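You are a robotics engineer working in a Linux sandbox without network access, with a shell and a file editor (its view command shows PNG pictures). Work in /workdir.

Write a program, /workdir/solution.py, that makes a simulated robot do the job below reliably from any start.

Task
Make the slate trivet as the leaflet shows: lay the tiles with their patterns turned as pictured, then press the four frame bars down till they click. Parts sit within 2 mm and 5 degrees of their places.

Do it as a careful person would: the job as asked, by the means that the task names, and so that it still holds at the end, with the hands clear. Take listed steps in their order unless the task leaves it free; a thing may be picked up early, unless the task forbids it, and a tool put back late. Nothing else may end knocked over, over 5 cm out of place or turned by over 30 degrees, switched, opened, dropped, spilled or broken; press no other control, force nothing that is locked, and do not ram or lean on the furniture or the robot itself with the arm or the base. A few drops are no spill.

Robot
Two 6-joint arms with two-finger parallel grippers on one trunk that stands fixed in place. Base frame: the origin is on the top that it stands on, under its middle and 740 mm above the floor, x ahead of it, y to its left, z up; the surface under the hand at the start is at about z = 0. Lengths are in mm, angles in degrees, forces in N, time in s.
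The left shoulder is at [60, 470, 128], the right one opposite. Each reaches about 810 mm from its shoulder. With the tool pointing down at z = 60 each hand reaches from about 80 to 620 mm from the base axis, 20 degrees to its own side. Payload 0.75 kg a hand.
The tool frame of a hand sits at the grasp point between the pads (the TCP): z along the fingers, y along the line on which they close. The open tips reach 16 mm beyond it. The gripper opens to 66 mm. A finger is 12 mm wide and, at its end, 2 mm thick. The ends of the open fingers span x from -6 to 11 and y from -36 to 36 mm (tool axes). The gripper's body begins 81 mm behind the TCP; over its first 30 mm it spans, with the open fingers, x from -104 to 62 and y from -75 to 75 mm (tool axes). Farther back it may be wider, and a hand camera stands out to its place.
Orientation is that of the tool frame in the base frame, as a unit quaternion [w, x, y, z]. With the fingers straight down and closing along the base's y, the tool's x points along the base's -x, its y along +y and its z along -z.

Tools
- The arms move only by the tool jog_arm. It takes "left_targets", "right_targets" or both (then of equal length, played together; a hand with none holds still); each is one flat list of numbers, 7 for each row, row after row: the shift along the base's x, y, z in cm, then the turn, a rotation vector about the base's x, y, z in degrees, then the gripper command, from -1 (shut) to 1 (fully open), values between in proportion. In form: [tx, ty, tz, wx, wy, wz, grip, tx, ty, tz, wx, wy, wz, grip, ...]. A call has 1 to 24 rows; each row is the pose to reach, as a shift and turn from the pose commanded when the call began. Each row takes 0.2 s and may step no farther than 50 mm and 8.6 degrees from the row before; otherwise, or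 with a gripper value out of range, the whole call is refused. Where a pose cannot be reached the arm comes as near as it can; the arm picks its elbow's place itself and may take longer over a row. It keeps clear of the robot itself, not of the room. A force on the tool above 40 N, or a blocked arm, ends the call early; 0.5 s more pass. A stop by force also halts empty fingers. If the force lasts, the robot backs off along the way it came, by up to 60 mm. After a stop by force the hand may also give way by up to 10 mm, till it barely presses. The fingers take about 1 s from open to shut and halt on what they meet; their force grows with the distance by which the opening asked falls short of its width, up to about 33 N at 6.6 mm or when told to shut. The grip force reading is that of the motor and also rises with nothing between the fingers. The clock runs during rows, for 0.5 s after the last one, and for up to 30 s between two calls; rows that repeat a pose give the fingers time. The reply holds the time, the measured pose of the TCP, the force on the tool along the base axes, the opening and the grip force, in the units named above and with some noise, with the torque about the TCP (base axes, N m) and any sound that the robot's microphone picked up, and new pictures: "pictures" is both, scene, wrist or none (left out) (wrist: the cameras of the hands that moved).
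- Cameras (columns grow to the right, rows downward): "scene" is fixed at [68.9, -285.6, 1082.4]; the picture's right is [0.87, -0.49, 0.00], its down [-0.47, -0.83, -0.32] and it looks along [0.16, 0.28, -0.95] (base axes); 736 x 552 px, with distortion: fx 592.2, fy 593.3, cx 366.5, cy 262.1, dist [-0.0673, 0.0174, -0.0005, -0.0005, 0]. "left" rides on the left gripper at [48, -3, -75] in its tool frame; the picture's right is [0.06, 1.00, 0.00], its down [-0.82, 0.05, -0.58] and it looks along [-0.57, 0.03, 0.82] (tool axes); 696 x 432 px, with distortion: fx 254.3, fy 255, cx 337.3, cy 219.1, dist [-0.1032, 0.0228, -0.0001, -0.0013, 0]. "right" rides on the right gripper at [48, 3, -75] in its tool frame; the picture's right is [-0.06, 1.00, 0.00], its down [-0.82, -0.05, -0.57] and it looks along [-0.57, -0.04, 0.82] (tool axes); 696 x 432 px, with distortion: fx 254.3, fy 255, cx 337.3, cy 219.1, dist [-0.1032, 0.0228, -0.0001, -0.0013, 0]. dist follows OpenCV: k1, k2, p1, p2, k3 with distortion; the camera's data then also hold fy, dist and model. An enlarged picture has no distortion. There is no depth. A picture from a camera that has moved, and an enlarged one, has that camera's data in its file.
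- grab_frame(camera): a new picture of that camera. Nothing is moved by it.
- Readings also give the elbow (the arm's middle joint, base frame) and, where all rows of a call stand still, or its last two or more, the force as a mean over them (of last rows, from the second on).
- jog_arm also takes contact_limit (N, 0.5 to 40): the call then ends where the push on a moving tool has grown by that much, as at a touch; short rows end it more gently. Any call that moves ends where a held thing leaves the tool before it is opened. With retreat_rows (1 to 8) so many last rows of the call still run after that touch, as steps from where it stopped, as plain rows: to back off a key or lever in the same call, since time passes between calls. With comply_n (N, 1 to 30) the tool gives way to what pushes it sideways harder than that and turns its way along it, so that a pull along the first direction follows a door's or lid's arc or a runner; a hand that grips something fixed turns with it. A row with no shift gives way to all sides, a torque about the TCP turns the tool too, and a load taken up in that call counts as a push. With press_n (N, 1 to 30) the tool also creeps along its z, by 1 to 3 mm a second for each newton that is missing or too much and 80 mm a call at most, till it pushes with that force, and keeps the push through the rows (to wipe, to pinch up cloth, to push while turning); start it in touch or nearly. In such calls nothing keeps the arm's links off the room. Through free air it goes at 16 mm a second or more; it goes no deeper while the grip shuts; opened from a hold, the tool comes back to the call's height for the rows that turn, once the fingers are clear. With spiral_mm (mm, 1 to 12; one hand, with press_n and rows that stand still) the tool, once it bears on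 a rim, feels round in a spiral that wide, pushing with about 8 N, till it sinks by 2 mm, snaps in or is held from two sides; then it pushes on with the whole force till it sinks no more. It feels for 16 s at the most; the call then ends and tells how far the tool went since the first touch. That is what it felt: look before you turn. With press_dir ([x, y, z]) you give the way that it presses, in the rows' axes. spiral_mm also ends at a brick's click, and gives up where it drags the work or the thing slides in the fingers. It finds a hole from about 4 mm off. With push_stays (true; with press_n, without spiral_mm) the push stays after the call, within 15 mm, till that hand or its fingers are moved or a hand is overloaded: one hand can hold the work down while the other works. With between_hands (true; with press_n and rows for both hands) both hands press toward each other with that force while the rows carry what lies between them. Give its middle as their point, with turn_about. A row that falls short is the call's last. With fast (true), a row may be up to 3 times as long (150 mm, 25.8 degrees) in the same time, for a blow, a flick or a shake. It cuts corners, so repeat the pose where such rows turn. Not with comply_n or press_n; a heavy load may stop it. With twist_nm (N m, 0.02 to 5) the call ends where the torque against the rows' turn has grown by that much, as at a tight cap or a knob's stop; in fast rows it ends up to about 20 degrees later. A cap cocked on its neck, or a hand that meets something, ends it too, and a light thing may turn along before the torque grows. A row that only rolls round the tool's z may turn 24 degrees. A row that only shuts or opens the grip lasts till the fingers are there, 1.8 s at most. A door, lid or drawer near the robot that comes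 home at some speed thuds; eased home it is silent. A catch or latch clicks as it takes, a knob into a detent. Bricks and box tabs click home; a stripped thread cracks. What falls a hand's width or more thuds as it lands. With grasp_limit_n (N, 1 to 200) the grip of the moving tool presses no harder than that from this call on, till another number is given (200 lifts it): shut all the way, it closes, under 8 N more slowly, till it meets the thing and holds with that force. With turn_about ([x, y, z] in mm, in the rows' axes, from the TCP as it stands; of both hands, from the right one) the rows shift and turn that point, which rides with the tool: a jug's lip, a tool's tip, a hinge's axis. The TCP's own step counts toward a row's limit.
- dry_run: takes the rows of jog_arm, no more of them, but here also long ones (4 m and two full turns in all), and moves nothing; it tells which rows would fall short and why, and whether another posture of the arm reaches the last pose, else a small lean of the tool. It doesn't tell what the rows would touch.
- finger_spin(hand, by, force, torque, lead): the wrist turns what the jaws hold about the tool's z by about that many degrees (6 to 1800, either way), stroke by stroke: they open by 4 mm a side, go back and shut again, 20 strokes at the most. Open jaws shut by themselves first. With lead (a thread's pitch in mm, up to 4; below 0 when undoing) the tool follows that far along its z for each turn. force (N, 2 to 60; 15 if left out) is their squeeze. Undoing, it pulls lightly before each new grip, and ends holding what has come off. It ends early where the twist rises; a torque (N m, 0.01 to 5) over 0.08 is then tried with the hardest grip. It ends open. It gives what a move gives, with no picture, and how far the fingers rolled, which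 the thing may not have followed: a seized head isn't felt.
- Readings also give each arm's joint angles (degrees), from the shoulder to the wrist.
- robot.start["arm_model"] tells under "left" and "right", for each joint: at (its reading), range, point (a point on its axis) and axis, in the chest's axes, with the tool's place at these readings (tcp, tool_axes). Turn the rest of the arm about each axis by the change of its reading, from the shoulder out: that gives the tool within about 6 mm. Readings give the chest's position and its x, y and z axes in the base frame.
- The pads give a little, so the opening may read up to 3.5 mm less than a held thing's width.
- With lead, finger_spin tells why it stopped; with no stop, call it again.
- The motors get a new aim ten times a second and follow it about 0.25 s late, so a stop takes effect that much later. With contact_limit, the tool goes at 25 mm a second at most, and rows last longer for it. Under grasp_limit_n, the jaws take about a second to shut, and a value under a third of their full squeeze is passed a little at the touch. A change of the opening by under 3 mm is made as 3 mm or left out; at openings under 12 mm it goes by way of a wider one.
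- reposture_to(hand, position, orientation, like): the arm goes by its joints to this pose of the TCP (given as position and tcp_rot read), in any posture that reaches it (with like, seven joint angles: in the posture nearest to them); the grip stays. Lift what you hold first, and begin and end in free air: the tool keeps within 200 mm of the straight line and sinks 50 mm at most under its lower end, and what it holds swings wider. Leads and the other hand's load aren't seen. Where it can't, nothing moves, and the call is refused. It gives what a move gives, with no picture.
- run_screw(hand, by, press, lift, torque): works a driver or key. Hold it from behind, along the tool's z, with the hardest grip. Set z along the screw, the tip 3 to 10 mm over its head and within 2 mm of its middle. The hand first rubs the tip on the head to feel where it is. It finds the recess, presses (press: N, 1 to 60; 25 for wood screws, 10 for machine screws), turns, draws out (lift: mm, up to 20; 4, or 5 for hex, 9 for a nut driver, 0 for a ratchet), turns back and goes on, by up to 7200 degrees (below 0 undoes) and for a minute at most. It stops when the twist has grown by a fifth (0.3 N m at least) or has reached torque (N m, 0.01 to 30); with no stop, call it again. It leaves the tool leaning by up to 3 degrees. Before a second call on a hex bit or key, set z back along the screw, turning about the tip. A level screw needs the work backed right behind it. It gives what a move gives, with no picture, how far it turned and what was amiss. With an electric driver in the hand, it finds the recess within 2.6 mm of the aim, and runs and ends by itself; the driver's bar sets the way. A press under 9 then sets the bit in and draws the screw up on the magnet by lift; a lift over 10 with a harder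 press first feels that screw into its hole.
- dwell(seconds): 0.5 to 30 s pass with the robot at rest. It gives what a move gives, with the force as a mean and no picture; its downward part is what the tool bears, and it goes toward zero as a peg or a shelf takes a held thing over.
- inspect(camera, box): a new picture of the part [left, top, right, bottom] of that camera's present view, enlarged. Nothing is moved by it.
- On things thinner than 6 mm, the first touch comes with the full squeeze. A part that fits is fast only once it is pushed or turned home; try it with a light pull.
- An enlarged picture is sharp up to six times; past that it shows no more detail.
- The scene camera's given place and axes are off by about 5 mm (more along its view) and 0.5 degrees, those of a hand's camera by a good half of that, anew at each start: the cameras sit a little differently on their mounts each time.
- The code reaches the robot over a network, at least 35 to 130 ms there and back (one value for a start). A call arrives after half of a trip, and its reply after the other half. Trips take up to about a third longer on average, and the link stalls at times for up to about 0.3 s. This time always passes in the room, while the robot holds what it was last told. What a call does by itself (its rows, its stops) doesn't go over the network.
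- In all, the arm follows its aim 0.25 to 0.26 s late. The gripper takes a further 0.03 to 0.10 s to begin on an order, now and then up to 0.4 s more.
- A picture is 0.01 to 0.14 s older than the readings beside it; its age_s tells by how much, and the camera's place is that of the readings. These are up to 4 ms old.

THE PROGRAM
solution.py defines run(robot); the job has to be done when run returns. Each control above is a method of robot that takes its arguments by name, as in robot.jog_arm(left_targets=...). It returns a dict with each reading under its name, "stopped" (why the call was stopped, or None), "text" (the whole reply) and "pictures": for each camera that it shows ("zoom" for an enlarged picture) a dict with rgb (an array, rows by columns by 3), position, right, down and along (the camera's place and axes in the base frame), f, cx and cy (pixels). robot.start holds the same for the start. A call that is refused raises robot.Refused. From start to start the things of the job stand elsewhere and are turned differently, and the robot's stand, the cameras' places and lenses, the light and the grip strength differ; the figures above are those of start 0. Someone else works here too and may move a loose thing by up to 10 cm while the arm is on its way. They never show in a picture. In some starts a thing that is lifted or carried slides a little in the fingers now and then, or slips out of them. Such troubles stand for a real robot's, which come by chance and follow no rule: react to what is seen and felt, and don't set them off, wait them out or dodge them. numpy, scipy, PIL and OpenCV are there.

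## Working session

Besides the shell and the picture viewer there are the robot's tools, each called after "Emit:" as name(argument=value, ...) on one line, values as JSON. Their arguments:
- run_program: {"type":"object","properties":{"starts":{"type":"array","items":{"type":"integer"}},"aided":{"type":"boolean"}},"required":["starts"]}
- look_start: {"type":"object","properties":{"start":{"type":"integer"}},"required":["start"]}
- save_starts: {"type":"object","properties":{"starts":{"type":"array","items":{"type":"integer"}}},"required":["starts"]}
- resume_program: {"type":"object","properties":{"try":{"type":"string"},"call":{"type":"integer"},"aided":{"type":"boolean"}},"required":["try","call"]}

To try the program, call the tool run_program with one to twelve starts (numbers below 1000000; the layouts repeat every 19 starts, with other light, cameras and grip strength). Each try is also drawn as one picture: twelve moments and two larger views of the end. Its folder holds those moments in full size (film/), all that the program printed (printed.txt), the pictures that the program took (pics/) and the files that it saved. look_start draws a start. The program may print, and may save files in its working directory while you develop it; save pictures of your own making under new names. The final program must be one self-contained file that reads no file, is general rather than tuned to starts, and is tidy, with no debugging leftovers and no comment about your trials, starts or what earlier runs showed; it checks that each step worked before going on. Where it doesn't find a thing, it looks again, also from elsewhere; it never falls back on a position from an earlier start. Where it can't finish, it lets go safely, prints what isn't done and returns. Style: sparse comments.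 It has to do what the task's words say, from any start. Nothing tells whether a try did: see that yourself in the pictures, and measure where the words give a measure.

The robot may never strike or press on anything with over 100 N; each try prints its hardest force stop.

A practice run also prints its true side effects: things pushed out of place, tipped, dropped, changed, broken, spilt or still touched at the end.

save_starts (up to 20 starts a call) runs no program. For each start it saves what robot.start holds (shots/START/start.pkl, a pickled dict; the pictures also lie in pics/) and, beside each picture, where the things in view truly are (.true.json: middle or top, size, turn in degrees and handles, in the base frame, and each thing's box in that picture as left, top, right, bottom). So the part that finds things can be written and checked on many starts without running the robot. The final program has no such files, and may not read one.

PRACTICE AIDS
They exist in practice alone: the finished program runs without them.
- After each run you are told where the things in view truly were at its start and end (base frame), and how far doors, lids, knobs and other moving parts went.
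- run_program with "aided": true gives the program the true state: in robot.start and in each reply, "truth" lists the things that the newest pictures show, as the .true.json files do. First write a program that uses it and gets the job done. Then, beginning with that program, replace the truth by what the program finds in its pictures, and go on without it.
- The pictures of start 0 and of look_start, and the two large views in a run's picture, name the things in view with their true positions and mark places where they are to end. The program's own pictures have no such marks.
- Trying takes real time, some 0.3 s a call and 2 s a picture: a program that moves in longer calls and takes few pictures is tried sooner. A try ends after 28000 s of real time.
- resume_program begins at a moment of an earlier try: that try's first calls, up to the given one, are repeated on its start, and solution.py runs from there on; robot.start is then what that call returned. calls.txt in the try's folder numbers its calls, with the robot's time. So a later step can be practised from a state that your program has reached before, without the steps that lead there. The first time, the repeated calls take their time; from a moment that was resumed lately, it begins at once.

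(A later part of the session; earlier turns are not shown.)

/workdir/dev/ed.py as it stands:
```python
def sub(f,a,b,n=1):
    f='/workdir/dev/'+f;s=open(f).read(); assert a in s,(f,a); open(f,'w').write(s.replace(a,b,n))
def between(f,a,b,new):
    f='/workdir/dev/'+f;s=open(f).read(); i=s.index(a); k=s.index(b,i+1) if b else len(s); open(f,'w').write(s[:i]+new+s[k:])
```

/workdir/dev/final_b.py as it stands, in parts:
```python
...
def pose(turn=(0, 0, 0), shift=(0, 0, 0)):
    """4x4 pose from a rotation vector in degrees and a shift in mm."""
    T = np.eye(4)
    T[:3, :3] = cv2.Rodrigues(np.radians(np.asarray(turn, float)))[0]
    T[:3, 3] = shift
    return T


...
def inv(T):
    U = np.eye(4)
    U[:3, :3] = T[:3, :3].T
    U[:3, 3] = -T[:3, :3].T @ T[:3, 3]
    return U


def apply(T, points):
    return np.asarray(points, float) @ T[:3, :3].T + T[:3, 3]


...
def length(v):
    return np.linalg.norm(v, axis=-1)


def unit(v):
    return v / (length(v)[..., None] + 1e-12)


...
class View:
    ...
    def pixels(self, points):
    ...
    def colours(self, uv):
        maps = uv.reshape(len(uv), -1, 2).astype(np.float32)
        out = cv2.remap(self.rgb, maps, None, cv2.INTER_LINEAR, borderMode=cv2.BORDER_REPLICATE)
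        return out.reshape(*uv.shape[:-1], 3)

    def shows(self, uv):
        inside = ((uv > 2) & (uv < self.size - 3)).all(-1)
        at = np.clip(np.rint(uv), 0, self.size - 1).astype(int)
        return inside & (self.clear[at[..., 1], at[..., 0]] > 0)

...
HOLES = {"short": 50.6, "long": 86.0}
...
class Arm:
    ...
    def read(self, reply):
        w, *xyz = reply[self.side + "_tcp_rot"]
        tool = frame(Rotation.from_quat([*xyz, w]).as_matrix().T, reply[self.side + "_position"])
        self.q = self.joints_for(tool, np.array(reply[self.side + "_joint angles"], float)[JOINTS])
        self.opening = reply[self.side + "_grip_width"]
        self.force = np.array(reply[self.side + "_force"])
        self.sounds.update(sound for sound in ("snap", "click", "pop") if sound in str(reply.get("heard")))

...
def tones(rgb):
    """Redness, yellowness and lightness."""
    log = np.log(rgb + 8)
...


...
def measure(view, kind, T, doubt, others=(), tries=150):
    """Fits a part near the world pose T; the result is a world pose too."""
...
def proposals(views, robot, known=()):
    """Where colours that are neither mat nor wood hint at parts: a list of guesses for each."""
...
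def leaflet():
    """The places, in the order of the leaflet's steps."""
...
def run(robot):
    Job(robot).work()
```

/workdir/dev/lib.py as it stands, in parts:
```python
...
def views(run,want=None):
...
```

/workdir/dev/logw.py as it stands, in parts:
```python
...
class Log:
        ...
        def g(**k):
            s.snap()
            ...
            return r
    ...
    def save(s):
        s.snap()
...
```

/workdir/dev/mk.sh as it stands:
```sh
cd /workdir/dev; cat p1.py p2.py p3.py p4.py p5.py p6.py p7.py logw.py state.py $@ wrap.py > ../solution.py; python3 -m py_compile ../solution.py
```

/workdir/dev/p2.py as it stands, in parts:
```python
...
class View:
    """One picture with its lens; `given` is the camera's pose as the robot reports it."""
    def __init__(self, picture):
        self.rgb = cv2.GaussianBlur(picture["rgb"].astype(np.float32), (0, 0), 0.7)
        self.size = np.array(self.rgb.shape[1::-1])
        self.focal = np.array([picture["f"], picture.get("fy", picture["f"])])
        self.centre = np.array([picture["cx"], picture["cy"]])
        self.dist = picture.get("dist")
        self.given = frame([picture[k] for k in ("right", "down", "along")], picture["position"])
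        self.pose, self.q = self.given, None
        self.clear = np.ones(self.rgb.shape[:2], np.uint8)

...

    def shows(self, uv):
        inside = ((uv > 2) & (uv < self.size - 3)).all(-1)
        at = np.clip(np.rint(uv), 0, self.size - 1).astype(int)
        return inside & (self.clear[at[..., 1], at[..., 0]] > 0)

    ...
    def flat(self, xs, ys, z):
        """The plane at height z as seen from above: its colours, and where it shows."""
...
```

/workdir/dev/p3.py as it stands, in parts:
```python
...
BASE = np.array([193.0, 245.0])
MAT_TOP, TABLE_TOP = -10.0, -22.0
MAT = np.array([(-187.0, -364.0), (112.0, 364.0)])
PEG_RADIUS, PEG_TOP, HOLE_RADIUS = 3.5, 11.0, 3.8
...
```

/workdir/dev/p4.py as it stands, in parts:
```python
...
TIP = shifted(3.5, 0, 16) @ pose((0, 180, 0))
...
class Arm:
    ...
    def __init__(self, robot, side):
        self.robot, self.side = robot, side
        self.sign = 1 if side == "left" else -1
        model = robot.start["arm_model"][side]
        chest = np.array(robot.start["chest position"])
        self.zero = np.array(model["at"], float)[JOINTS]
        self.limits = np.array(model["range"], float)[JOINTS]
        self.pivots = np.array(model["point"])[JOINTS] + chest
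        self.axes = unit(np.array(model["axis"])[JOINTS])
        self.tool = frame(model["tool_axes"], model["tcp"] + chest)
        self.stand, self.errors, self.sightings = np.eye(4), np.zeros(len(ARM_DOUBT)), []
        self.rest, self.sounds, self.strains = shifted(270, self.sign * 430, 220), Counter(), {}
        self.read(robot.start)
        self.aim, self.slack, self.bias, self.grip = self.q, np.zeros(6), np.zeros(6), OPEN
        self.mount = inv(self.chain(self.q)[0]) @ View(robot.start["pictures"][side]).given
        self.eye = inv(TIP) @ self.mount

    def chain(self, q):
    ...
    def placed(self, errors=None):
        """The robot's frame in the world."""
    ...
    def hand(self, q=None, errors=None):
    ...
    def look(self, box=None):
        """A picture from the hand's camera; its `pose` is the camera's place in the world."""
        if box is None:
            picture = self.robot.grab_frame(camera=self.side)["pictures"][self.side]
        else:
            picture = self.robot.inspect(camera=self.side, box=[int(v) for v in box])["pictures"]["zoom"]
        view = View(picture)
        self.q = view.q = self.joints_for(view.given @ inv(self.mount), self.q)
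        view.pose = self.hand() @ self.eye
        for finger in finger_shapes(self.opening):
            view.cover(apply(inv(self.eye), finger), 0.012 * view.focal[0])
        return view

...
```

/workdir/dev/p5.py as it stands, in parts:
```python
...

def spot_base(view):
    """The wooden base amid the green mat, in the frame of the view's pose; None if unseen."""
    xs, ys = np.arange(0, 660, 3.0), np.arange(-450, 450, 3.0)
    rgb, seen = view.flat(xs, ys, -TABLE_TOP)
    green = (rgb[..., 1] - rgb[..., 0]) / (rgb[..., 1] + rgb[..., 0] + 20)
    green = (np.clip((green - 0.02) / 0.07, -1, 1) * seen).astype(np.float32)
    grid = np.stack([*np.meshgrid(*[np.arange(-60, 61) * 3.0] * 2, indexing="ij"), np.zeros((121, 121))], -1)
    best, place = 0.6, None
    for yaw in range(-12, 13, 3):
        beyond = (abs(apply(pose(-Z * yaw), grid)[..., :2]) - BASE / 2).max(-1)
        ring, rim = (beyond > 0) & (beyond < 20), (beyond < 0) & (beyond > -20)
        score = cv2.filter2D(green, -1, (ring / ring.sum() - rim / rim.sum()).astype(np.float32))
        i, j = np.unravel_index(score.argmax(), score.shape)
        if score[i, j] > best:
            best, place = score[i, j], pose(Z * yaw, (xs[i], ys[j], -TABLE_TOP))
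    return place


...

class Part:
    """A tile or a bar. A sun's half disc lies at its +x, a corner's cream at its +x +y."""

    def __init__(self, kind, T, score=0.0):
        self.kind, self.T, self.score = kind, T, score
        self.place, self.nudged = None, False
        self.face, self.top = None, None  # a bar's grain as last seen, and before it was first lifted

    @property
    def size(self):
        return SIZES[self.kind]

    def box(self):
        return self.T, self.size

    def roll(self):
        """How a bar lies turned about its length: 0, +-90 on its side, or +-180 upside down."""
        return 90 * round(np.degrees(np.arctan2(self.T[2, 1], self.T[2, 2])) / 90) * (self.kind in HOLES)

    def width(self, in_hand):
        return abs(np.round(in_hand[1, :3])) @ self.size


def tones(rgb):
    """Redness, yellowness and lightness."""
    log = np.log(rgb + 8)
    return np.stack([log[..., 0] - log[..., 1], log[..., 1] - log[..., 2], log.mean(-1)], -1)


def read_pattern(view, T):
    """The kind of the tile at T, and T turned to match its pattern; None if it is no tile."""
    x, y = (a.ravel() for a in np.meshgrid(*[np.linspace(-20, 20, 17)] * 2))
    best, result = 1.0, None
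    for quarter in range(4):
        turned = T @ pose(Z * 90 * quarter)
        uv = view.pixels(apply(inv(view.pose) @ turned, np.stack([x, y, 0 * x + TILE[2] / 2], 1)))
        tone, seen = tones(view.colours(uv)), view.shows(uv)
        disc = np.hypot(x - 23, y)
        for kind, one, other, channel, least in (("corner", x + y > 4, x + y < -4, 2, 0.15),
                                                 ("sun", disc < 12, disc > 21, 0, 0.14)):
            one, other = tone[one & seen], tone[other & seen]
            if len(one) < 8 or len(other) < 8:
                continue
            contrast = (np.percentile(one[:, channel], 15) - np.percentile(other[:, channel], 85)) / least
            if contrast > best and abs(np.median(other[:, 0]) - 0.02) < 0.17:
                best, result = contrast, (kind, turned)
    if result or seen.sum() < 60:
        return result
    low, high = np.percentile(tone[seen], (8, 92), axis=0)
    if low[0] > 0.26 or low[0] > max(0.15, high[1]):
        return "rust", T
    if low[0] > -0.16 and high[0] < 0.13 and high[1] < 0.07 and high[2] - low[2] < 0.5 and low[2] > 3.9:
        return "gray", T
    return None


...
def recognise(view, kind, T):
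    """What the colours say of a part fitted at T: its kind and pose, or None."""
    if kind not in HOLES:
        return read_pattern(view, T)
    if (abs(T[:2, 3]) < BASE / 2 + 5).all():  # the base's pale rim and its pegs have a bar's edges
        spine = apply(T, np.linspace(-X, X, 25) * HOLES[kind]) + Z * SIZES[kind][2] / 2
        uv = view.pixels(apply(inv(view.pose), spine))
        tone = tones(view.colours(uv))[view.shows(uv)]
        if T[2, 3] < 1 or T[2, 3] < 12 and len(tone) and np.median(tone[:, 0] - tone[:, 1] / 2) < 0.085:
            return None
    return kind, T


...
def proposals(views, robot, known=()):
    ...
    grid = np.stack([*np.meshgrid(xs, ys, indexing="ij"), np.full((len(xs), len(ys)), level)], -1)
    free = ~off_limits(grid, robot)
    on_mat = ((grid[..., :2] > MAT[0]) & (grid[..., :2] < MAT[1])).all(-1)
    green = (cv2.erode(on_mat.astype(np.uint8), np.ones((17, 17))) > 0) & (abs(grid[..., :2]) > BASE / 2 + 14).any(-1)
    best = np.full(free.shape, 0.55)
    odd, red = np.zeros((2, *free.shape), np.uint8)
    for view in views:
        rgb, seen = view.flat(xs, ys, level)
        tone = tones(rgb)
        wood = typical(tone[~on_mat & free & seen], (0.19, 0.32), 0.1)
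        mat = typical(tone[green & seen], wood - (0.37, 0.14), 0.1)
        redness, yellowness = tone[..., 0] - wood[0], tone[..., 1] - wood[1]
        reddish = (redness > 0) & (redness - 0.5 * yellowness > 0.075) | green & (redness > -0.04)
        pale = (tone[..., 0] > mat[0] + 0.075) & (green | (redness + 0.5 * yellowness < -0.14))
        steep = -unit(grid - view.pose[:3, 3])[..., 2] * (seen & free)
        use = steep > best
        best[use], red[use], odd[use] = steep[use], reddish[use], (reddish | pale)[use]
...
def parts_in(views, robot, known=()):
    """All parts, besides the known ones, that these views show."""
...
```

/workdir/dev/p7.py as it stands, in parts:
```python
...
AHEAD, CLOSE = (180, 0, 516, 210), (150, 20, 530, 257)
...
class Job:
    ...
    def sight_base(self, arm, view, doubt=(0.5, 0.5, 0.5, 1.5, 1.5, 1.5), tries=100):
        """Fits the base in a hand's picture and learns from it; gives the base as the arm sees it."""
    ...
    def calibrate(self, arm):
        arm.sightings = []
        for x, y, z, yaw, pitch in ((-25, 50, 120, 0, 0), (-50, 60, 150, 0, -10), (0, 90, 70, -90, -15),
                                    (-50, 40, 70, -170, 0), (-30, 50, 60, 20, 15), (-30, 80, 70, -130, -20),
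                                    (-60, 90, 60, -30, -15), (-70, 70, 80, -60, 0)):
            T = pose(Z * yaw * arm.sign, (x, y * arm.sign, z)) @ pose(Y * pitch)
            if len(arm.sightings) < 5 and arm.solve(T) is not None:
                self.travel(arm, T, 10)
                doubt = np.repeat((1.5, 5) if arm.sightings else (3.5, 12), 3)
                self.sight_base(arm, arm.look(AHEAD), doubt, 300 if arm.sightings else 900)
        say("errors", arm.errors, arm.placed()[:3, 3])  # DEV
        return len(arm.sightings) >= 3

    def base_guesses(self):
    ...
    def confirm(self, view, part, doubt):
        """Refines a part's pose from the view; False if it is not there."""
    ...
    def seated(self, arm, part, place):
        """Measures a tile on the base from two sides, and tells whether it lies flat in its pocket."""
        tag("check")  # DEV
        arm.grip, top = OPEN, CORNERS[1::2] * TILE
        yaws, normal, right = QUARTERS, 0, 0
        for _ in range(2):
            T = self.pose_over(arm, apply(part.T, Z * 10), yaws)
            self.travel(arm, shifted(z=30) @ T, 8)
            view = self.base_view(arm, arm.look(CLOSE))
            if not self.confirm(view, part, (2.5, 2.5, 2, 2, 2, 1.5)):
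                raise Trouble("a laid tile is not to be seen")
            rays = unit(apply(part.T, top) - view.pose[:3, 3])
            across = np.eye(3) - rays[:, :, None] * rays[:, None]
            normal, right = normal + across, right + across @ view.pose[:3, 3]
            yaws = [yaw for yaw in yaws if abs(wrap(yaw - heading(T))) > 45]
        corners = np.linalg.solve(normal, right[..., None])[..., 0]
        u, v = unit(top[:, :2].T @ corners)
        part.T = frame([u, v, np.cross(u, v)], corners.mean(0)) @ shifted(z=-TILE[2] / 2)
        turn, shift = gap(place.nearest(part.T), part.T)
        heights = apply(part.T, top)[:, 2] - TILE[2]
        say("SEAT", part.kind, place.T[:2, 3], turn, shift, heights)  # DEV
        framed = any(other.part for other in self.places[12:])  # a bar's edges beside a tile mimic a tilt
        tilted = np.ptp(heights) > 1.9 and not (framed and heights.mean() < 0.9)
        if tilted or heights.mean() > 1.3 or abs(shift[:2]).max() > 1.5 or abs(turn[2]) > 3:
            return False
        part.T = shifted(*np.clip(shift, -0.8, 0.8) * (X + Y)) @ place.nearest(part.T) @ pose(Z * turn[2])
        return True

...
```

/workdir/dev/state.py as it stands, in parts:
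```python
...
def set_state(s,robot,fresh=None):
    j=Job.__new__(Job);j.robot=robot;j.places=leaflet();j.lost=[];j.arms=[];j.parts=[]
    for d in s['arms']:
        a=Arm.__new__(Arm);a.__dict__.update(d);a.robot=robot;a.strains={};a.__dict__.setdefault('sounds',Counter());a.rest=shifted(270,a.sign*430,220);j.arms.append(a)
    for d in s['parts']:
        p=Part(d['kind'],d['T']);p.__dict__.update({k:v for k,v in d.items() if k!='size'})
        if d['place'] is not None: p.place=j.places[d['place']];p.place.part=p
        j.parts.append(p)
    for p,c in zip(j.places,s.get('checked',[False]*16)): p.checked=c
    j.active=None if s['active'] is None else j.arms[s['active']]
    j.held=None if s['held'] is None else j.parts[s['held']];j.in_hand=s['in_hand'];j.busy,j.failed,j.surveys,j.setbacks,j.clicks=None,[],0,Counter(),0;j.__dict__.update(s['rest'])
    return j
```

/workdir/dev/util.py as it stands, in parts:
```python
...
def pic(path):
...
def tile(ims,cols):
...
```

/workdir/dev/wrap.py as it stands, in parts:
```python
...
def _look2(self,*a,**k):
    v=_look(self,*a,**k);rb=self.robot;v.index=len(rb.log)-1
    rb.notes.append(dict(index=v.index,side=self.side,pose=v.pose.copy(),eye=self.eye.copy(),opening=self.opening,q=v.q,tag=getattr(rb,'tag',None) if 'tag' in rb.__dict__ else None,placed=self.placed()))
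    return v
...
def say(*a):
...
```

```bash
cd /workdir/dev; cat > h5.py <<'E'
from lib import *
from multiprocessing import Pool
TN={(r.split('/')[-1],s):np.median(tones(np.array(D['mat'])),0) for r,s,D in pickle.load(open('/workdir/tmp/tones.pkl','rb')) if D['mat']}
def one(run):
    V=views(run,['pick','check']); S=pickle.load(open(run+'/states.pkl','rb'));out=[]
    x,y=(a.ravel() for a in np.meshgrid(*[np.linspace(-20,20,17)]*2))
    for v in V:
        key=(run.split('/')[-1],v.n['side'])
        ks=[k for k in S if k>=v.n['index']]
        if not ks or key not in TN: continue
        tip=(v.pose@inv(v.n['eye']))[:3,3]
        ps=[p for p in S[min(ks)]['parts'] if p['kind'] not in HOLES and length(p['T'][:3,3]-tip)<60]
        if not ps: continue
        p=min(ps,key=lambda p:length(p['T'][:3,3]-tip))
        f=measure(v,p['kind'],p['T'],(1,1,1,1.5,1.5,1),(),20)
        if f.support<.9: continue
        uv=v.pixels(apply(inv(v.pose)@f.T,np.stack([x,y,0*x+5],1)))
        out.append((key,v.n['index'],p['kind'],v.colours(uv),v.shows(uv),TN[key]))
    return out
if __name__=='__main__':
    runs=sorted({'/workdir/runs/'+k[0] for k in TN})
    with Pool(2) as p: R=sum(p.map(one,runs),[])
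    pickle.dump(R,open('/workdir/tmp/faces.pkl','wb'));print(len(R))
    M=np.array(list(TN.values()));print(np.median(M,0),M.std(0),M.min(0),M.max(0))
E
time python3 h5.py
```

```text
3437
[-0.17  0.17  5.05] [0.04 0.04 0.08] [-0.26  0.08  4.82] [-0.02  0.25  5.22]
real	1m3.902s
user	1m54.542s
sys	0m4.557s
```

```bash
cd /workdir/dev; cat > h6.py <<'E'
from lib import *
R=pickle.load(open('/workdir/tmp/faces.pkl','rb'))
x,y=(a.ravel() for a in np.meshgrid(*[np.linspace(-20,20,17)]*2))
def gain(mat):
    c=mat[:2]-(-.17,.17);g=np.exp([-c[0],0,c[1]]);return g/g.min()
D={}
for key,i,kind,rgb,seen,mat in R:
    if seen.sum()<60: continue
    t=tones(np.minimum(rgb*gain(mat),255));lo,hi=np.percentile(t[seen],(8,92),axis=0)
    cc=[];sc=[];oc=[];os_=[];sh=[]
    for a,b in((x,y),(-y,x),(-x,-y),(y,-x)):
        d=np.hypot(a-23,b)
        one,oth=t[(a+b>4)&seen],t[(a+b<-4)&seen]
        if min(len(one),len(oth))>=8:
            cc.append(np.percentile(one[:,2],15)-np.percentile(oth[:,2],85));oc.append(np.median(oth[:,0]));sh.append(np.median(one[:,1])-np.median(oth[:,1]))
        one,oth=t[(d<12)&seen],t[(d>21)&seen]
        if min(len(one),len(oth))>=8: sc.append(np.percentile(one[:,0],15)-np.percentile(oth[:,0],85));os_.append(np.median(oth[:,0]))
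    if not cc or not sc: continue
    D.setdefault(kind,[]).append([max(cc),oc[np.argmax(cc)],sh[np.argmax(cc)],max(sc),os_[np.argmax(sc)],lo[0],hi[0],lo[1],hi[1],lo[2],hi[2]-lo[2]])
print('      cornC otherR dYell  sunC otherR  loR  hiR  loY  hiY  loL rangeL')
for k,A in D.items():
    A=np.array(A);print(k,len(A));print(np.percentile(A,(0,.5,3,50,97,99.5,100),axis=0))
E
python3 h6.py
```

```text
      cornC otherR dYell  sunC otherR  loR  hiR  loY  hiY  loL rangeL
sun 524
[[-0.33 -0.   -0.15  0.24 -0.02 -0.03  0.33 -0.    0.19  4.59  0.35]
 [-0.18 -0.   -0.1   0.26 -0.   -0.01  0.35  0.    0.24  4.61  0.38]
 [-0.12  0.   -0.08  0.29 -0.   -0.01  0.38  0.    0.26  4.7   0.43]
 [-0.03  0.08 -0.02  0.34  0.07  0.02  0.42  0.11  0.33  4.93  0.55]
 [ 0.02  0.11 -0.    0.41  0.1   0.08  0.46  0.15  0.4   5.13  0.68]
 [ 0.05  0.12  0.    0.44  0.11  0.1   0.48  0.16  0.43  5.19  0.74]
 [ 0.11  0.14  0.01  0.47  0.12  0.1   0.49  0.17  0.46  5.22  0.79]]
rust 1258
[[-0.22  0.33 -0.14 -0.03  0.32  0.26  0.35  0.18  0.26  4.22  0.08]
 [-0.12  0.37 -0.11 -0.02  0.35  0.3   0.39  0.21  0.29  4.47  0.09]
 [-0.1   0.39 -0.07 -0.01  0.38  0.36  0.41  0.24  0.31  4.57  0.1 ]
 [-0.05  0.43 -0.01 -0.    0.42  0.4   0.44  0.3   0.36  4.87  0.15]
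 [ 0.01  0.47  0.02  0.02  0.46  0.44  0.49  0.36  0.43  5.07  0.35]
 [ 0.04  0.48  0.04  0.03  0.47  0.45  0.5   0.38  0.47  5.15  0.42]
 [ 0.07  0.5   0.05  0.06  0.48  0.46  0.51  0.39  0.48  5.21  0.48]]
gray 622
[[-0.14 -0.05 -0.03 -0.02 -0.05 -0.06 -0.04 -0.06 -0.04  4.19  0.1 ]
 [-0.12 -0.03 -0.01 -0.02 -0.04 -0.05 -0.03 -0.05 -0.03  4.36  0.11]
 [-0.11 -0.03 -0.01 -0.01 -0.03 -0.03 -0.02 -0.04 -0.03  4.48  0.12]
 [-0.06 -0.01  0.   -0.01 -0.01 -0.02 -0.   -0.03 -0.01  4.84  0.17]
 [ 0.01  0.    0.01  0.   -0.   -0.01  0.01 -0.01  0.01  5.06  0.35]
 [ 0.03  0.01  0.01  0.01  0.   -0.    0.02 -0.01  0.02  5.11  0.41]
 [ 0.04  0.02  0.02  0.01  0.01  0.    0.02 -0.    0.02  5.14  0.45]]
corner 1033
[[ 0.23 -0.06  0.01 -0.04 -0.05 -0.07 -0.02 -0.07  0.01  4.29  0.34]
 [ 0.25 -0.03  0.02 -0.02 -0.03 -0.04 -0.   -0.04  0.03  4.43  0.42]
 [ 0.32 -0.03  0.04 -0.02 -0.02 -0.03  0.   -0.04  0.07  4.53  0.49]
 [ 0.45 -0.01  0.16  0.   -0.01 -0.02  0.08 -0.02  0.15  4.85  0.62]
 [ 0.55  0.    0.18  0.03  0.01 -0.    0.11 -0.01  0.18  5.07  0.8 ]
 [ 0.58  0.01  0.19  0.05  0.01  0.    0.12  0.    0.19  5.13  0.92]
 [ 0.63  0.02  0.2   0.07  0.03  0.01  0.13  0.02  0.22  5.23  1.01]]
```

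```bash
cd /workdir/dev; cp p2.py p2_v8.py; cp p4.py p4_v8.py; grep -n "tones(" p[1-7].py; python3 - <<'E'
from ed import *
sub('p2.py','''        self.pose, self.q = self.given, None
''','''        self.pose, self.q, self.gain = self.given, None, np.ones(3)
''')
sub('p2.py','''    def shows(self, uv):''','''    def tones(self, rgb):
        """Redness, yellowness and lightness, with the camera's colour cast taken out."""
        log = np.log(np.minimum(rgb * self.gain, 255) + 8)
        return np.stack([log[..., 0] - log[..., 1], log[..., 1] - log[..., 2], log.mean(-1)], -1)

    def shows(self, uv):''')
between('p5.py','def tones(rgb):','def read_pattern','''def white_balance(views):
    """The gains that give the mat round the base its own green in these views."""
    xs, ys = np.arange(-140, 101, 4.0), np.arange(-180, 181, 4.0)
    beside = (abs(xs)[:, None] > BASE[0] / 2 + 14) | (abs(ys) > BASE[1] / 2 + 14)
    flats = [(view, *view.flat(xs, ys, MAT_TOP)) for view in views]
    tone = np.vstack([view.tones(rgb[seen & beside]) for view, rgb, seen in flats])[:, :2]
    redness, yellowness = np.median(tone[tone[:, 0] <= np.percentile(tone[:, 0], 10) + 0.07], 0) - MAT_TONE
    gain = np.exp([-redness, 0, yellowness])
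    return gain / gain.min()


''')
sub('p5.py','tone, seen = tones(view.colours(uv))','tone, seen = view.tones(view.colours(uv))')
sub('p5.py','tone = tones(view.colours(uv))[','tone = view.tones(view.colours(uv))[')
sub('p5.py','tone = tones(rgb)','tone = view.tones(rgb)')
sub('p5.py','high[2] - low[2] < 0.5 and','high[2] - low[2] < 0.85 and')
sub('p5.py','''    green = (rgb[..., 1] - rgb[..., 0]) / (rgb[..., 1] + rgb[..., 0] + 20)
    green = (np.clip((green - 0.02) / 0.07, -1, 1) * seen).astype(np.float32)
''','''    redness = view.tones(rgb)[..., 0]
    green = (np.clip(1 + (np.percentile(redness[seen], 8) - redness) / 0.15, -1, 1) * seen).astype(np.float32)
''')
sub('p3.py','MAT_TOP, TABLE_TOP = -10.0, -22.0\n','MAT_TOP, TABLE_TOP, MAT_TONE = -10.0, -22.0, (-0.17, 0.17)\n')
sub('p4.py','''        self.eye = inv(TIP) @ self.mount
''','''        self.eye, self.gain = inv(TIP) @ self.mount, np.ones(3)
''')
sub('p4.py','''        view.pose = self.hand() @ self.eye
''','''        view.pose, view.gain = self.hand() @ self.eye, self.gain
''')
sub('p7.py','''        arm.sightings = []
''','''        arm.sightings, arm.gain, views = [], np.ones(3), []
''')
sub('p7.py','''                doubt = np.repeat((1.5, 5) if arm.sightings else (3.5, 12), 3)
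                self.sight_base(arm, arm.look(AHEAD), doubt, 300 if arm.sightings else 900)
        say("errors", arm.errors, arm.placed()[:3, 3])  # DEV
        return len(arm.sightings) >= 3
''','''                view, doubt = arm.look(AHEAD), np.repeat((1.5, 5) if arm.sightings else (3.5, 12), 3)
                if self.sight_base(arm, view, doubt, 300 if arm.sightings else 900) is not None:
                    views.append(view)
        if len(views) < 3:
            return False
        arm.gain = white_balance(views)
        say("errors", arm.errors, arm.placed()[:3, 3], arm.gain)  # DEV
        return True
''')
sub('p7.py','''            if not self.confirm(view, part, (2.5, 2.5, 2, 2, 2, 1.5)):
''','''            if not any(self.confirm(view, part, wider * np.array([2.5, 2.5, 2, 2, 2, 1.5])) for wider in (1, 2, 3)):
''')
sub('wrap.py',"placed=self.placed())","placed=self.placed(),gain=self.gain)")
sub('lib.py',"v.n=n;","v.n=n;v.gain=n.get('gain',v.gain);")
sub('state.py',"a.rest=shifted","a.__dict__.setdefault('gain',np.ones(3));a.rest=shifted")
E
cat > h7.py <<'E'
from lib import *
from multiprocessing import Pool
import sys
def one(run):
    V=views(run,['calib','survey']); S=pickle.load(open(run+'/states.pkl','rb'))
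    cal=[v for v in V if v.n['tag']=='calib'];sv=[v for v in V if v.n['tag']=='survey'][:16]
    if len(sv)<16: return run
    j=set_state(S[min(k for k in S if k>=sv[0].n['index'])],None)
    G={}
    for a in j.arms:
        c=[v for v in cal if v.n['side']==a.side]
        for v in c: v.pose=a.hand(v.q)@a.eye
        G[a.side]=white_balance(c)
    o=run[14:]+f" {G['left']} {G['right']}"
    for wb in (0,1):
        for v in sv: v.gain=G[v.n['side']] if wb else np.ones(3)
        P=parts_in(sv,j.arms[0].placed())
        want=Counter(p.kind for p in leaflet());got=Counter(p.kind for p in P)
        o+=f" | {dict(want-got)} +{dict(got-want)}"
    return o
if __name__=='__main__':
    runs=sorted({'/workdir/runs/'+r.split('/')[-1] for r,s,D in pickle.load(open('/workdir/tmp/tones.pkl','rb'))})[::-1]
    with Pool(2) as p:
        for o in p.imap(one,runs): print(o,flush=True)
E
time python3 h7.py
```

```text
p5.py:53:def tones(rgb):
p5.py:66:        tone, seen = tones(view.colours(uv)), view.shows(uv)
p5.py:107:        tone = tones(view.colours(uv))[view.shows(uv)]
p5.py:216:        tone = tones(rgb)
032_start98 [1.   1.05 1.1 ] [1.03 1.   1.01] | {'rust': 1} +{} | {} +{}
032_start96 [1.   1.   1.06] [1.05 1.01 1.  ] | {} +{} | {} +{}
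032_start101 [1.   1.15 1.24] [1.05 1.03 1.  ] | {'sun': 2, 'rust': 4, 'gray': 2, 'corner': 4, 'long': 1} +{} | {} +{}
028_start51 [1.   1.02 1.08] [1.06 1.01 1.  ] | {} +{} | {} +{}
028_start50 [1.05 1.02 1.  ] [1.02 1.02 1.  ] | {} +{} | {'long': 1} +{'short': 1}
028_start41 [1.   1.03 1.06] [1.06 1.02 1.  ] | {} +{} | {} +{}
028_start39 [1.   1.06 1.13] [1.   1.01 1.03] | {} +{} | {} +{}
028_start38 [1.   1.02 1.  ] [1.11 1.1  1.  ] | {'rust': 1} +{} | {'rust': 2} +{}
028_start33 [1.07 1.04 1.  ] [1.12 1.07 1.  ] | {} +{} | {} +{}
027_start75 [1.   1.   1.03] [1.   1.03 1.08] | {} +{} | {} +{}
027_start74 [1.   1.   1.04] [1.   1.03 1.06] | {} +{} | {} +{}
027_start73 [1.05 1.04 1.  ] [1.12 1.07 1.  ] | {} +{} | {} +{}
027_start71 [1.   1.06 1.11] [1.   1.04 1.09] | {} +{} | {} +{}
027_start70 [1.   1.01 1.05] [1.07 1.02 1.  ] | {} +{} | {} +{}
027_start69 [1.   1.05 1.1 ] [1.03 1.03 1.  ] | {} +{} | {} +{}
027_start68 [1.   1.06 1.11] [1.   1.02 1.05] | {} +{} | {} +{}
027_start66 [1.   1.04 1.04] [1.04 1.04 1.  ] | {} +{} | {} +{}
027_start65 [1.03 1.02 1.  ] [1.07 1.06 1.  ] | {} +{} | {} +{}
027_start64 [1. 1. 1.] [1.01 1.01 1.  ] | {} +{} | {} +{}
027_start63 [1.09 1.04 1.  ] [1.15 1.07 1.  ] | {} +{} | {} +{}
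027_start62 [1.01 1.02 1.  ] [1.03 1.01 1.  ] | {} +{} | {} +{}
021_start49 [1.04 1.   1.01] [1.   1.02 1.06] | {} +{} | {} +{}
021_start45 [1.   1.01 1.02] [1.   1.03 1.03] | {} +{'long': 1} | {} +{'long': 1}
021_start44 [1.   1.03 1.05] [1.02 1.02 1.  ] | {} +{} | {'rust': 1} +{}
021_start40 [1.06 1.02 1.  ] [1.06 1.03 1.  ] | {} +{} | {} +{}
020_start37 [1.   1.04 1.08] [1.03 1.   1.  ] | {} +{} | {} +{}
020_start36 [1.   1.03 1.06] [1.   1.04 1.06] | {} +{} | {} +{}
020_start35 [1.   1.01 1.01] [1.   1.03 1.02] | {} +{} | {} +{}
020_start34 [1.   1.01 1.01] [1.   1.02 1.02] | {} +{} | {} +{}
020_start29 [1.03 1.   1.01] [1.1  1.02 1.  ] | {} +{} | {'rust': 1} +{}
020_start28 [1.   1.01 1.03] [1.01 1.   1.03] | {} +{} | {} +{}
020_start27 [1.01 1.   1.01] [1.07 1.01 1.  ] | {} +{} | {} +{}
020_start24 [1.   1.03 1.1 ] [1.   1.01 1.02] | {} +{} | {} +{}
020_start23 [1.08 1.05 1.  ] [1.12 1.08 1.  ] | {} +{} | {} +{}
020_start22 [1.   1.02 1.06] [1.04 1.01 1.  ] | {} +{} | {} +{}
real	2m35.381s
user	5m0.249s
sys	0m3.114s
```

```bash
cd /workdir/dev; cat > h8.py <<'E'
from lib import *
import sys
def load(run):
    V=views(run,['calib','survey']); S=pickle.load(open(run+'/states.pkl','rb'))
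    cal=[v for v in V if v.n['tag']=='calib'];sv=[v for v in V if v.n['tag']=='survey'][:16]
    j=set_state(S[min(k for k in S if k>=sv[0].n['index'])],None)
    G={}
    for a in j.arms:
        c=[v for v in cal if v.n['side']==a.side]
        for v in c: v.pose=a.hand(v.q)@a.eye;v.gain=np.ones(3)
        G[a.side]=white_balance(c)
    for v in sv: v.gain=G[v.n['side']]
    return j,sv
def ortho(sv):
    xs,ys=np.arange(-400,240,1.5),np.arange(-660,660,1.5)
    grid=np.stack([*np.meshgrid(xs,ys,indexing='ij'),np.full((len(xs),len(ys)),-4)],-1)
    best=np.full(grid.shape[:2],.55);im=np.zeros(grid.shape)
    for v in sv:
        rgb,seen=v.flat(xs,ys,-4);st=-unit(grid-v.pose[:3,3])[...,2]*seen;u=st>best;best[u]=st[u];im[u]=(rgb*v.gain)[u]
    return np.clip(im,0,255).astype(np.uint8)
if __name__=='__main__':
  ims=[]
  for r in sys.argv[1:]:
    j,sv=load('/workdir/runs/'+r)
    P=parts_in(sv,j.arms[0].placed());odd,thin,best=proposals.dbg
    H=proposals(sv,j.arms[0].placed())
    im=ortho(sv);px=lambda xy:(int((xy[1]+660)/1.5),int((xy[0]+400)/1.5))
    cv2.drawContours(im,cv2.findContours(odd,cv2.RETR_LIST,cv2.CHAIN_APPROX_NONE)[0],-1,(255,255,0),1)
    for h in H:
        for k,xy,yaw in h: cv2.circle(im,px(xy),3,(0,0,255),-1)
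    for p in P: cv2.putText(im,p.kind[:2],px(p.T[:2,3]),0,.5,(255,0,0),1)
    ims.append(im[60:400,60:820])
  save('om',tile(ims,2))
E
python3 h8.py 028_start38 021_start44 020_start29 028_start50 032_start98 021_start45
```

```text
(no output)
```

View /workdir/tmp/om.png

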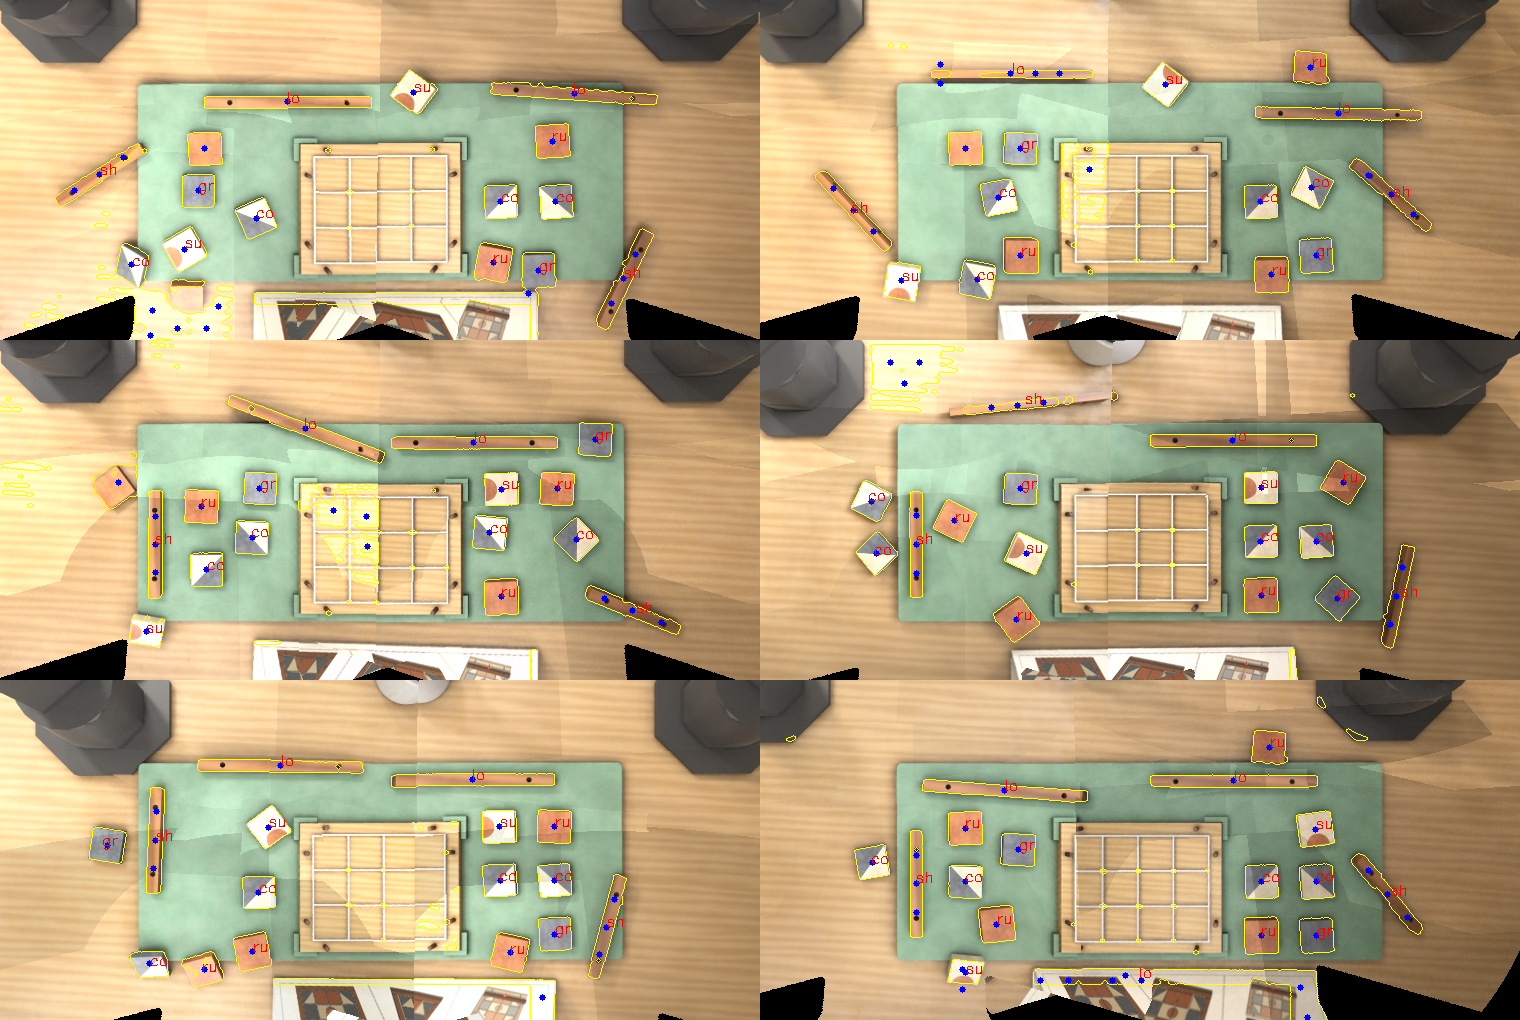

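```bash
cd /workdir/dev; python3 - <<'E'
from ed import *
sub('p2.py','np.log(np.minimum(rgb * self.gain, 255) + 8)','np.log(rgb * self.gain + 8)')
sub('p5.py','''    gain = np.exp([-redness, 0, yellowness])
    return gain / gain.min()
''','''    return np.exp([-redness, 0, yellowness])
''')
E
sed -i 's/for wb in (0,1)/for wb in (1,)/' h7.py; time python3 h7.py | grep -v '| {} +{}$'
cat > h9.py <<'E'
from lib import *
old=open('p5_v8.py').read();old=old[old.index('def spot_base'):old.index('class Part')].replace('spot_base','spot_old');exec(old)
E_=[]
for d in sorted(glob.glob('/workdir/runs/0[23][0-9]_start*'))[-60:]:
    f=d+'/pics/000_scene.png'
    if not os.path.exists(f): continue
    p=pic(f);o=[]
    for g in ((1,1,1),(1.1,.93,.85),(.88,1,1.08)):
        q=dict(p);q['rgb']=np.clip(p['rgb']*g,0,255);v=View(q)
        for fn in (spot_old,spot_base):
            T=fn(v);o.append(np.full(2,np.nan) if T is None else T[:2,3])
    o=np.array(o);t=np.round((o[0]-(331,0))/50)*50+(331,0) if np.isfinite(o[0]).all() else np.round((o[1]-(331,0))/50)*50+(331,0)
    E_.append(length(o-t))
E_=np.array(E_);print(len(E_),np.isnan(E_).sum(0),np.nanmax(E_,0),np.nanmedian(E_,0))
E
time python3 h9.py
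```

```text
028_start38 [0.98 1.   0.98] [1.01 1.   0.91] | {'rust': 1} +{}
021_start45 [0.99 1.   1.01] [0.97 1.   1.  ] | {} +{'long': 1}
57 [ 0  0 36  0  0  0] [24.08 24.08 20.22 24.08 25.96 24.08] [8.   8.   7.62 8.   8.25 8.  ]
real	1m26.123s
user	2m43.356s
sys	0m3.631s

real	0m19.181s
user	0m19.047s
sys	0m0.181s
```

```bash
cd /workdir/dev; ls; wc -l p?.py; cat final.sh; cat p6.py
```

```text
R.py
a1.py
a2.py
a3.py
bars.py
c1.py
c2.py
c3.py
c4.py
c5.py
c6.py
c7.py
c8.py
e1.py
e2.py
e3.py
e6.py
ed.py
f1.py
f2.py
f3.py
final.sh
final_a.py
final_b.py
g0.py
g1.py
g2.py
g3.py
g4.py
g5.py
g6.py
g7.py
g8.py
g9.py
h1.py
h2.py
h3.py
h4.py
h5.py
h6.py
h7.py
h8.py
h9.py
lf.py
lib.py
lk.py
logw.py
mk.sh
p1.py
p2.py
p2_v8.py
p3.py
p4.py
p4_v8.py
p5.py
p5_v4.py
p5_v5.py
p5_v8.py
p6.py
p6_v5.py
p6_v6.py
p6_v7.py
p7.py
p7_old.py
p7_v4.py
p7_v5.py
p7_v6.py
p7_v7.py
p7_v8.py
pl.py
plot.py
q1.py
q2.py
q3.py
q4.py
q5.py
q6.py
q7.py
replay.py
res.py
s1.py
state.py
t1.py
t2.py
t3.py
tx.py
tx2.py
tx3.py
tx4.py
tx5.py
tx6.py
tx7.py
tx8.py
tx9.py
ty1.py
ty2.py
util.py
wrap.py
x0.py
x1.py
x2.py
x3.py
y1.py
z1.py
z2.py
z3.py
z4.py
z5.py
z6.py
z7.py
   80 p1.py
  168 p2.py
  107 p3.py
  236 p4.py
  294 p5.py
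  149 p6.py
  769 p7.py
   31 pl.py
 1834 total
cd /workdir/dev
cat p1.py p2.py p3.py p4.py p5.py p6.py p7.py | grep -v '# DEV' | python3 -c "
import sys,re
s=sys.stdin.read()
s=re.sub(r'\n{4,}','\n\n\n',s)
s=re.sub(r'\n{3,}(?=    )','\n\n',s)
open('/workdir/solution.py','w').write(s)
"
python3 -m py_compile ../solution.py; wc ../solution.py
grep -n "say(\|tag(\|dbg\|report(\|open(\|pickle\|truth" ../solution.py
python3 -m pyflakes ../solution.py 2>&1 | head


# ---------------------------------------------------------------- planning

def box_distance(points, T, size):
    beyond = abs(apply(inv(T), points)) - np.asarray(size) / 2
    return length(np.maximum(beyond, 0)) + np.minimum(beyond.max(-1), 0)


def filled(low, high, step):
    axes = [np.linspace(a, b, int((b - a) / step) + 2) for a, b in zip(low, high)]
    return np.array(list(itertools.product(*axes)))


GRIPPER = np.vstack([filled((-60, -75, 97), (108, 75, 130), 26), filled((-80, -25, 78), (-40, 25, 130), 30),
                     filled((-60, -50, 160), (115, 50, 200), 45), filled((-35, -35, 235), (35, 35, 270), 45)])


def hand_points(opening):
    finger = [(x, y, z) for z in (0, 3, 6, 10, 15, 22, 32, 44, 57)
              for x in (-6 - 0.21 * z, 0, 6 + 0.26 * z) for y in (0.05 * z, 2 + 0.415 * z)]
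    finger = np.vstack([finger, KNUCKLE]) + Y * opening / 2
    return np.vstack([finger, finger * (1, -1, 1), GRIPPER])


def clearance(points, robot, parts):
    """How far the points stay from the furniture, the robot, the base and these parts."""
    own = apply(inv(robot), points)
    x, y, z = points.T
    mat = shifted(*MAT.mean(0), TABLE_TOP), (*(MAT[1] - MAT[0]), 2 * (MAT_TOP - TABLE_TOP))
    pegs = length(points[:, None, :2] - PEG_FEET[:, :2]).min(1) - PEG_RADIUS
    gaps = [z - TABLE_TOP, box_distance(points, *mat), np.maximum(pegs, z - PEG_TOP),
            box_distance(points, shifted(z=MAT_TOP), (*(BASE + 16), -2 * MAT_TOP)),
            length(own[:, :2]) - np.where(own[:, 2] < 80, 58, 36),
            length(abs(own[:, :2]) - (60, 470)) - np.where(own[:, 2] < 25, 115, 90),
            np.maximum.reduce([0.87 * (132 + 0.55 * z - x), abs(y) - 226, z - 290])]
    return min(gap.min() for gap in gaps + [box_distance(points, *part.box()) for part in parts])


def resting(part):
    """The part's pose, raised to where it does not sink into the mat or the table."""
    points = apply(part.T, filled(-part.size / 2, part.size / 2, 12))
    on_mat = ((points[:, :2] > MAT[0] + 8) & (points[:, :2] < MAT[1] - 8)).all(1)
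    return shifted(z=max(0, (np.where(on_mat, MAT_TOP, TABLE_TOP) - points[:, 2]).max() - 0.5)) @ part.T


class Place:
    """Where a part belongs, and the turns about the vertical with which it looks the same."""

    def __init__(self, kind, x, y, yaw, turns):
        self.kind, self.part, self.checked = kind, None, False
        self.T = pose(Z * yaw, (x, y, SIZES[kind][2] / 2))
        self.poses = [self.T @ pose(Z * turn) for turn in range(0, 360, 360 // turns)]

    def nearest(self, T):
        return min(self.poses, key=lambda P: abs(wrap(heading(P) - heading(T))))

    def has_about(self, part):
        """Whether the part lies so nearly in place that fingertips can slide it there."""
        turn, shift = gap(self.nearest(part.T), part.T)
        return part.kind == self.kind and length(turn) < 25 and length(shift[:2]) < 20

    def distance(self, part):
        return box_distance(apply(self.T, filled(-SIZES[self.kind] / 2, SIZES[self.kind] / 2, 9)), *part.box()).min()


def leaflet():
    """The places, in the order of the leaflet's steps."""
    return ([Place("sun", 0, s * PITCH / 2, -90 * s, 1) for s in (-1, 1)]
            + [Place("rust", a * PITCH, b * PITCH / 2, 0, 4) for a, b in SIGNS]
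            + [Place("gray", 0, s * 1.5 * PITCH, 0, 4) for s in (-1, 1)]
            + [Place("corner", a * PITCH, b * 1.5 * PITCH, np.degrees(np.arctan2(-b, -a)) - 45, 1)
               for a, b in SIGNS]
            + [Place("short", 0, s * PEGS["short"][1], 0, 2) for s in (-1, 1)]
            + [Place("long", s * PEGS["long"][0], 0, 90, 2) for s in (-1, 1)])


def grasps(part):
    """(cost, hand pose in the part's frame) for each way to hold it."""
    height, upright = part.size[1 if part.roll() % 180 else 2], pose(X * -part.roll())
    if part.kind in HOLES:
        hole, end = HOLES[part.kind], part.size[0] / 2
        offsets = [(0, 3 - hole), (0, 3 + hole), (1, 0), (1, hole / 2), (1, -hole / 2), (6, end - 11), (6, 11 - end)]
        yaws, steepest, depth = (0, 180), 30, 3.0 if abs(part.roll()) == 180 else 6.0
    else:
        offsets = [(0, 0), (0.6, -6), (0.6, 6)]
        yaws, steepest, depth = (0, 90, 180, 270), 50, 5.0
    return [(cost + (pitch / 13) ** 2 + 0.2 * (pitch < 0),
             upright @ pose(Z * yaw) @ pose(Y * pitch, (offset, 0, height / 2 - depth + abs(pitch) / 20)))
            for yaw in yaws for cost, offset in offsets for pitch in range(-steepest, steepest + 1, 10)]


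def setting_down(part, spot, grasp, rolling):
    """The pose in which to let the part go at a spot: tipped, if it is to roll on or the hand would lean too far."""
    if part.roll():
        past_balance = 60 if abs(part.roll()) == 180 else 47
        T = spot @ pose(X * (part.roll() - rolling * past_balance * np.sign(part.roll())))
    else:
        T = spot @ pose(unit(np.cross(grasp[:3, 2], Z)) * max(0, lean(grasp) - 30))
    return shifted(z=MAT_TOP - apply(T, CORNERS * part.size)[:, 2].min()) @ T


def strain(arm, T):
    """What it costs to work at T with this arm: little in a bent posture, infinite out of reach."""
    key = tuple(np.round(T[:3] * (300, 300, 300, 1)).ravel())
    if key not in arm.strains:
        q, above = arm.solve(T), arm.solve(shifted(z=32) @ T)
        forearm = np.linspace(arm.pivots[1], apply(inv(arm.placed()) @ T, 100 * Z), 20)
        arm.strains[key] = np.inf if q is None or above is None or length(forearm[:, :2]).min() < 95 else (
            (max(0, 56 - above[2]) / 12) ** 2 + (max(0, abs(q[5]) - 150) / 10) ** 2)
    return arm.strains[key]


def carrying_height(part, grasp):
    """High enough for the far end of a part that sags in the fingers."""
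    return 36 + 0.15 * (part.size[0] / 2 + abs(grasp[0, 3])) * (part.kind in HOLES)


def route(arm, start, T, points, parts, height):
    """Joints from start up to a height, across and down to T, clear of everything; or None."""
    def raised(P, q=None):
        for z in np.linspace(height, 22 + (height - 36) / 2, 4):
            joints = arm.solve(shifted(z=max(0, z - P[2, 3])) @ P, q)
            if joints is not None:
                return joints
        return None

    end, first, last = arm.solve(T), raised(arm.hand(start), start), raised(T)
    if end is None or last is None:
        return None
    first = start if first is None else first

    def room(q):
        return clearance(apply(arm.hand(q), points), arm.placed(), parts)

    least = min(2, room(first) - 1)
    ends, detours = (arm.hand(first), arm.hand(last)), [[]]
    for x, y, z in ((-50, 170, height), (-100, 60, height), (-110, 280, height), (-70, 220, 130)):
        detours.append([arm.solve(shifted(*((x, arm.sign * y, z) - P[:3, 3])) @ P) for P in ends])
    for ahead in (-90, -50):  # out from the trunk first
        detours.append([arm.solve(shifted(x=max(0, ahead - P[0, 3])) @ P) for P in ends])
    for detour in detours:
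        if any(q is None for q in detour):
            continue
        stops = [first, *detour, last]
        across = [q for a, b in zip(stops, stops[1:]) for q in arm.line(a, b)]
        if all(room(q) > least for q in across):
            return arm.line(start, first, 12) + across + arm.line(last, end, 15)
    return None
```

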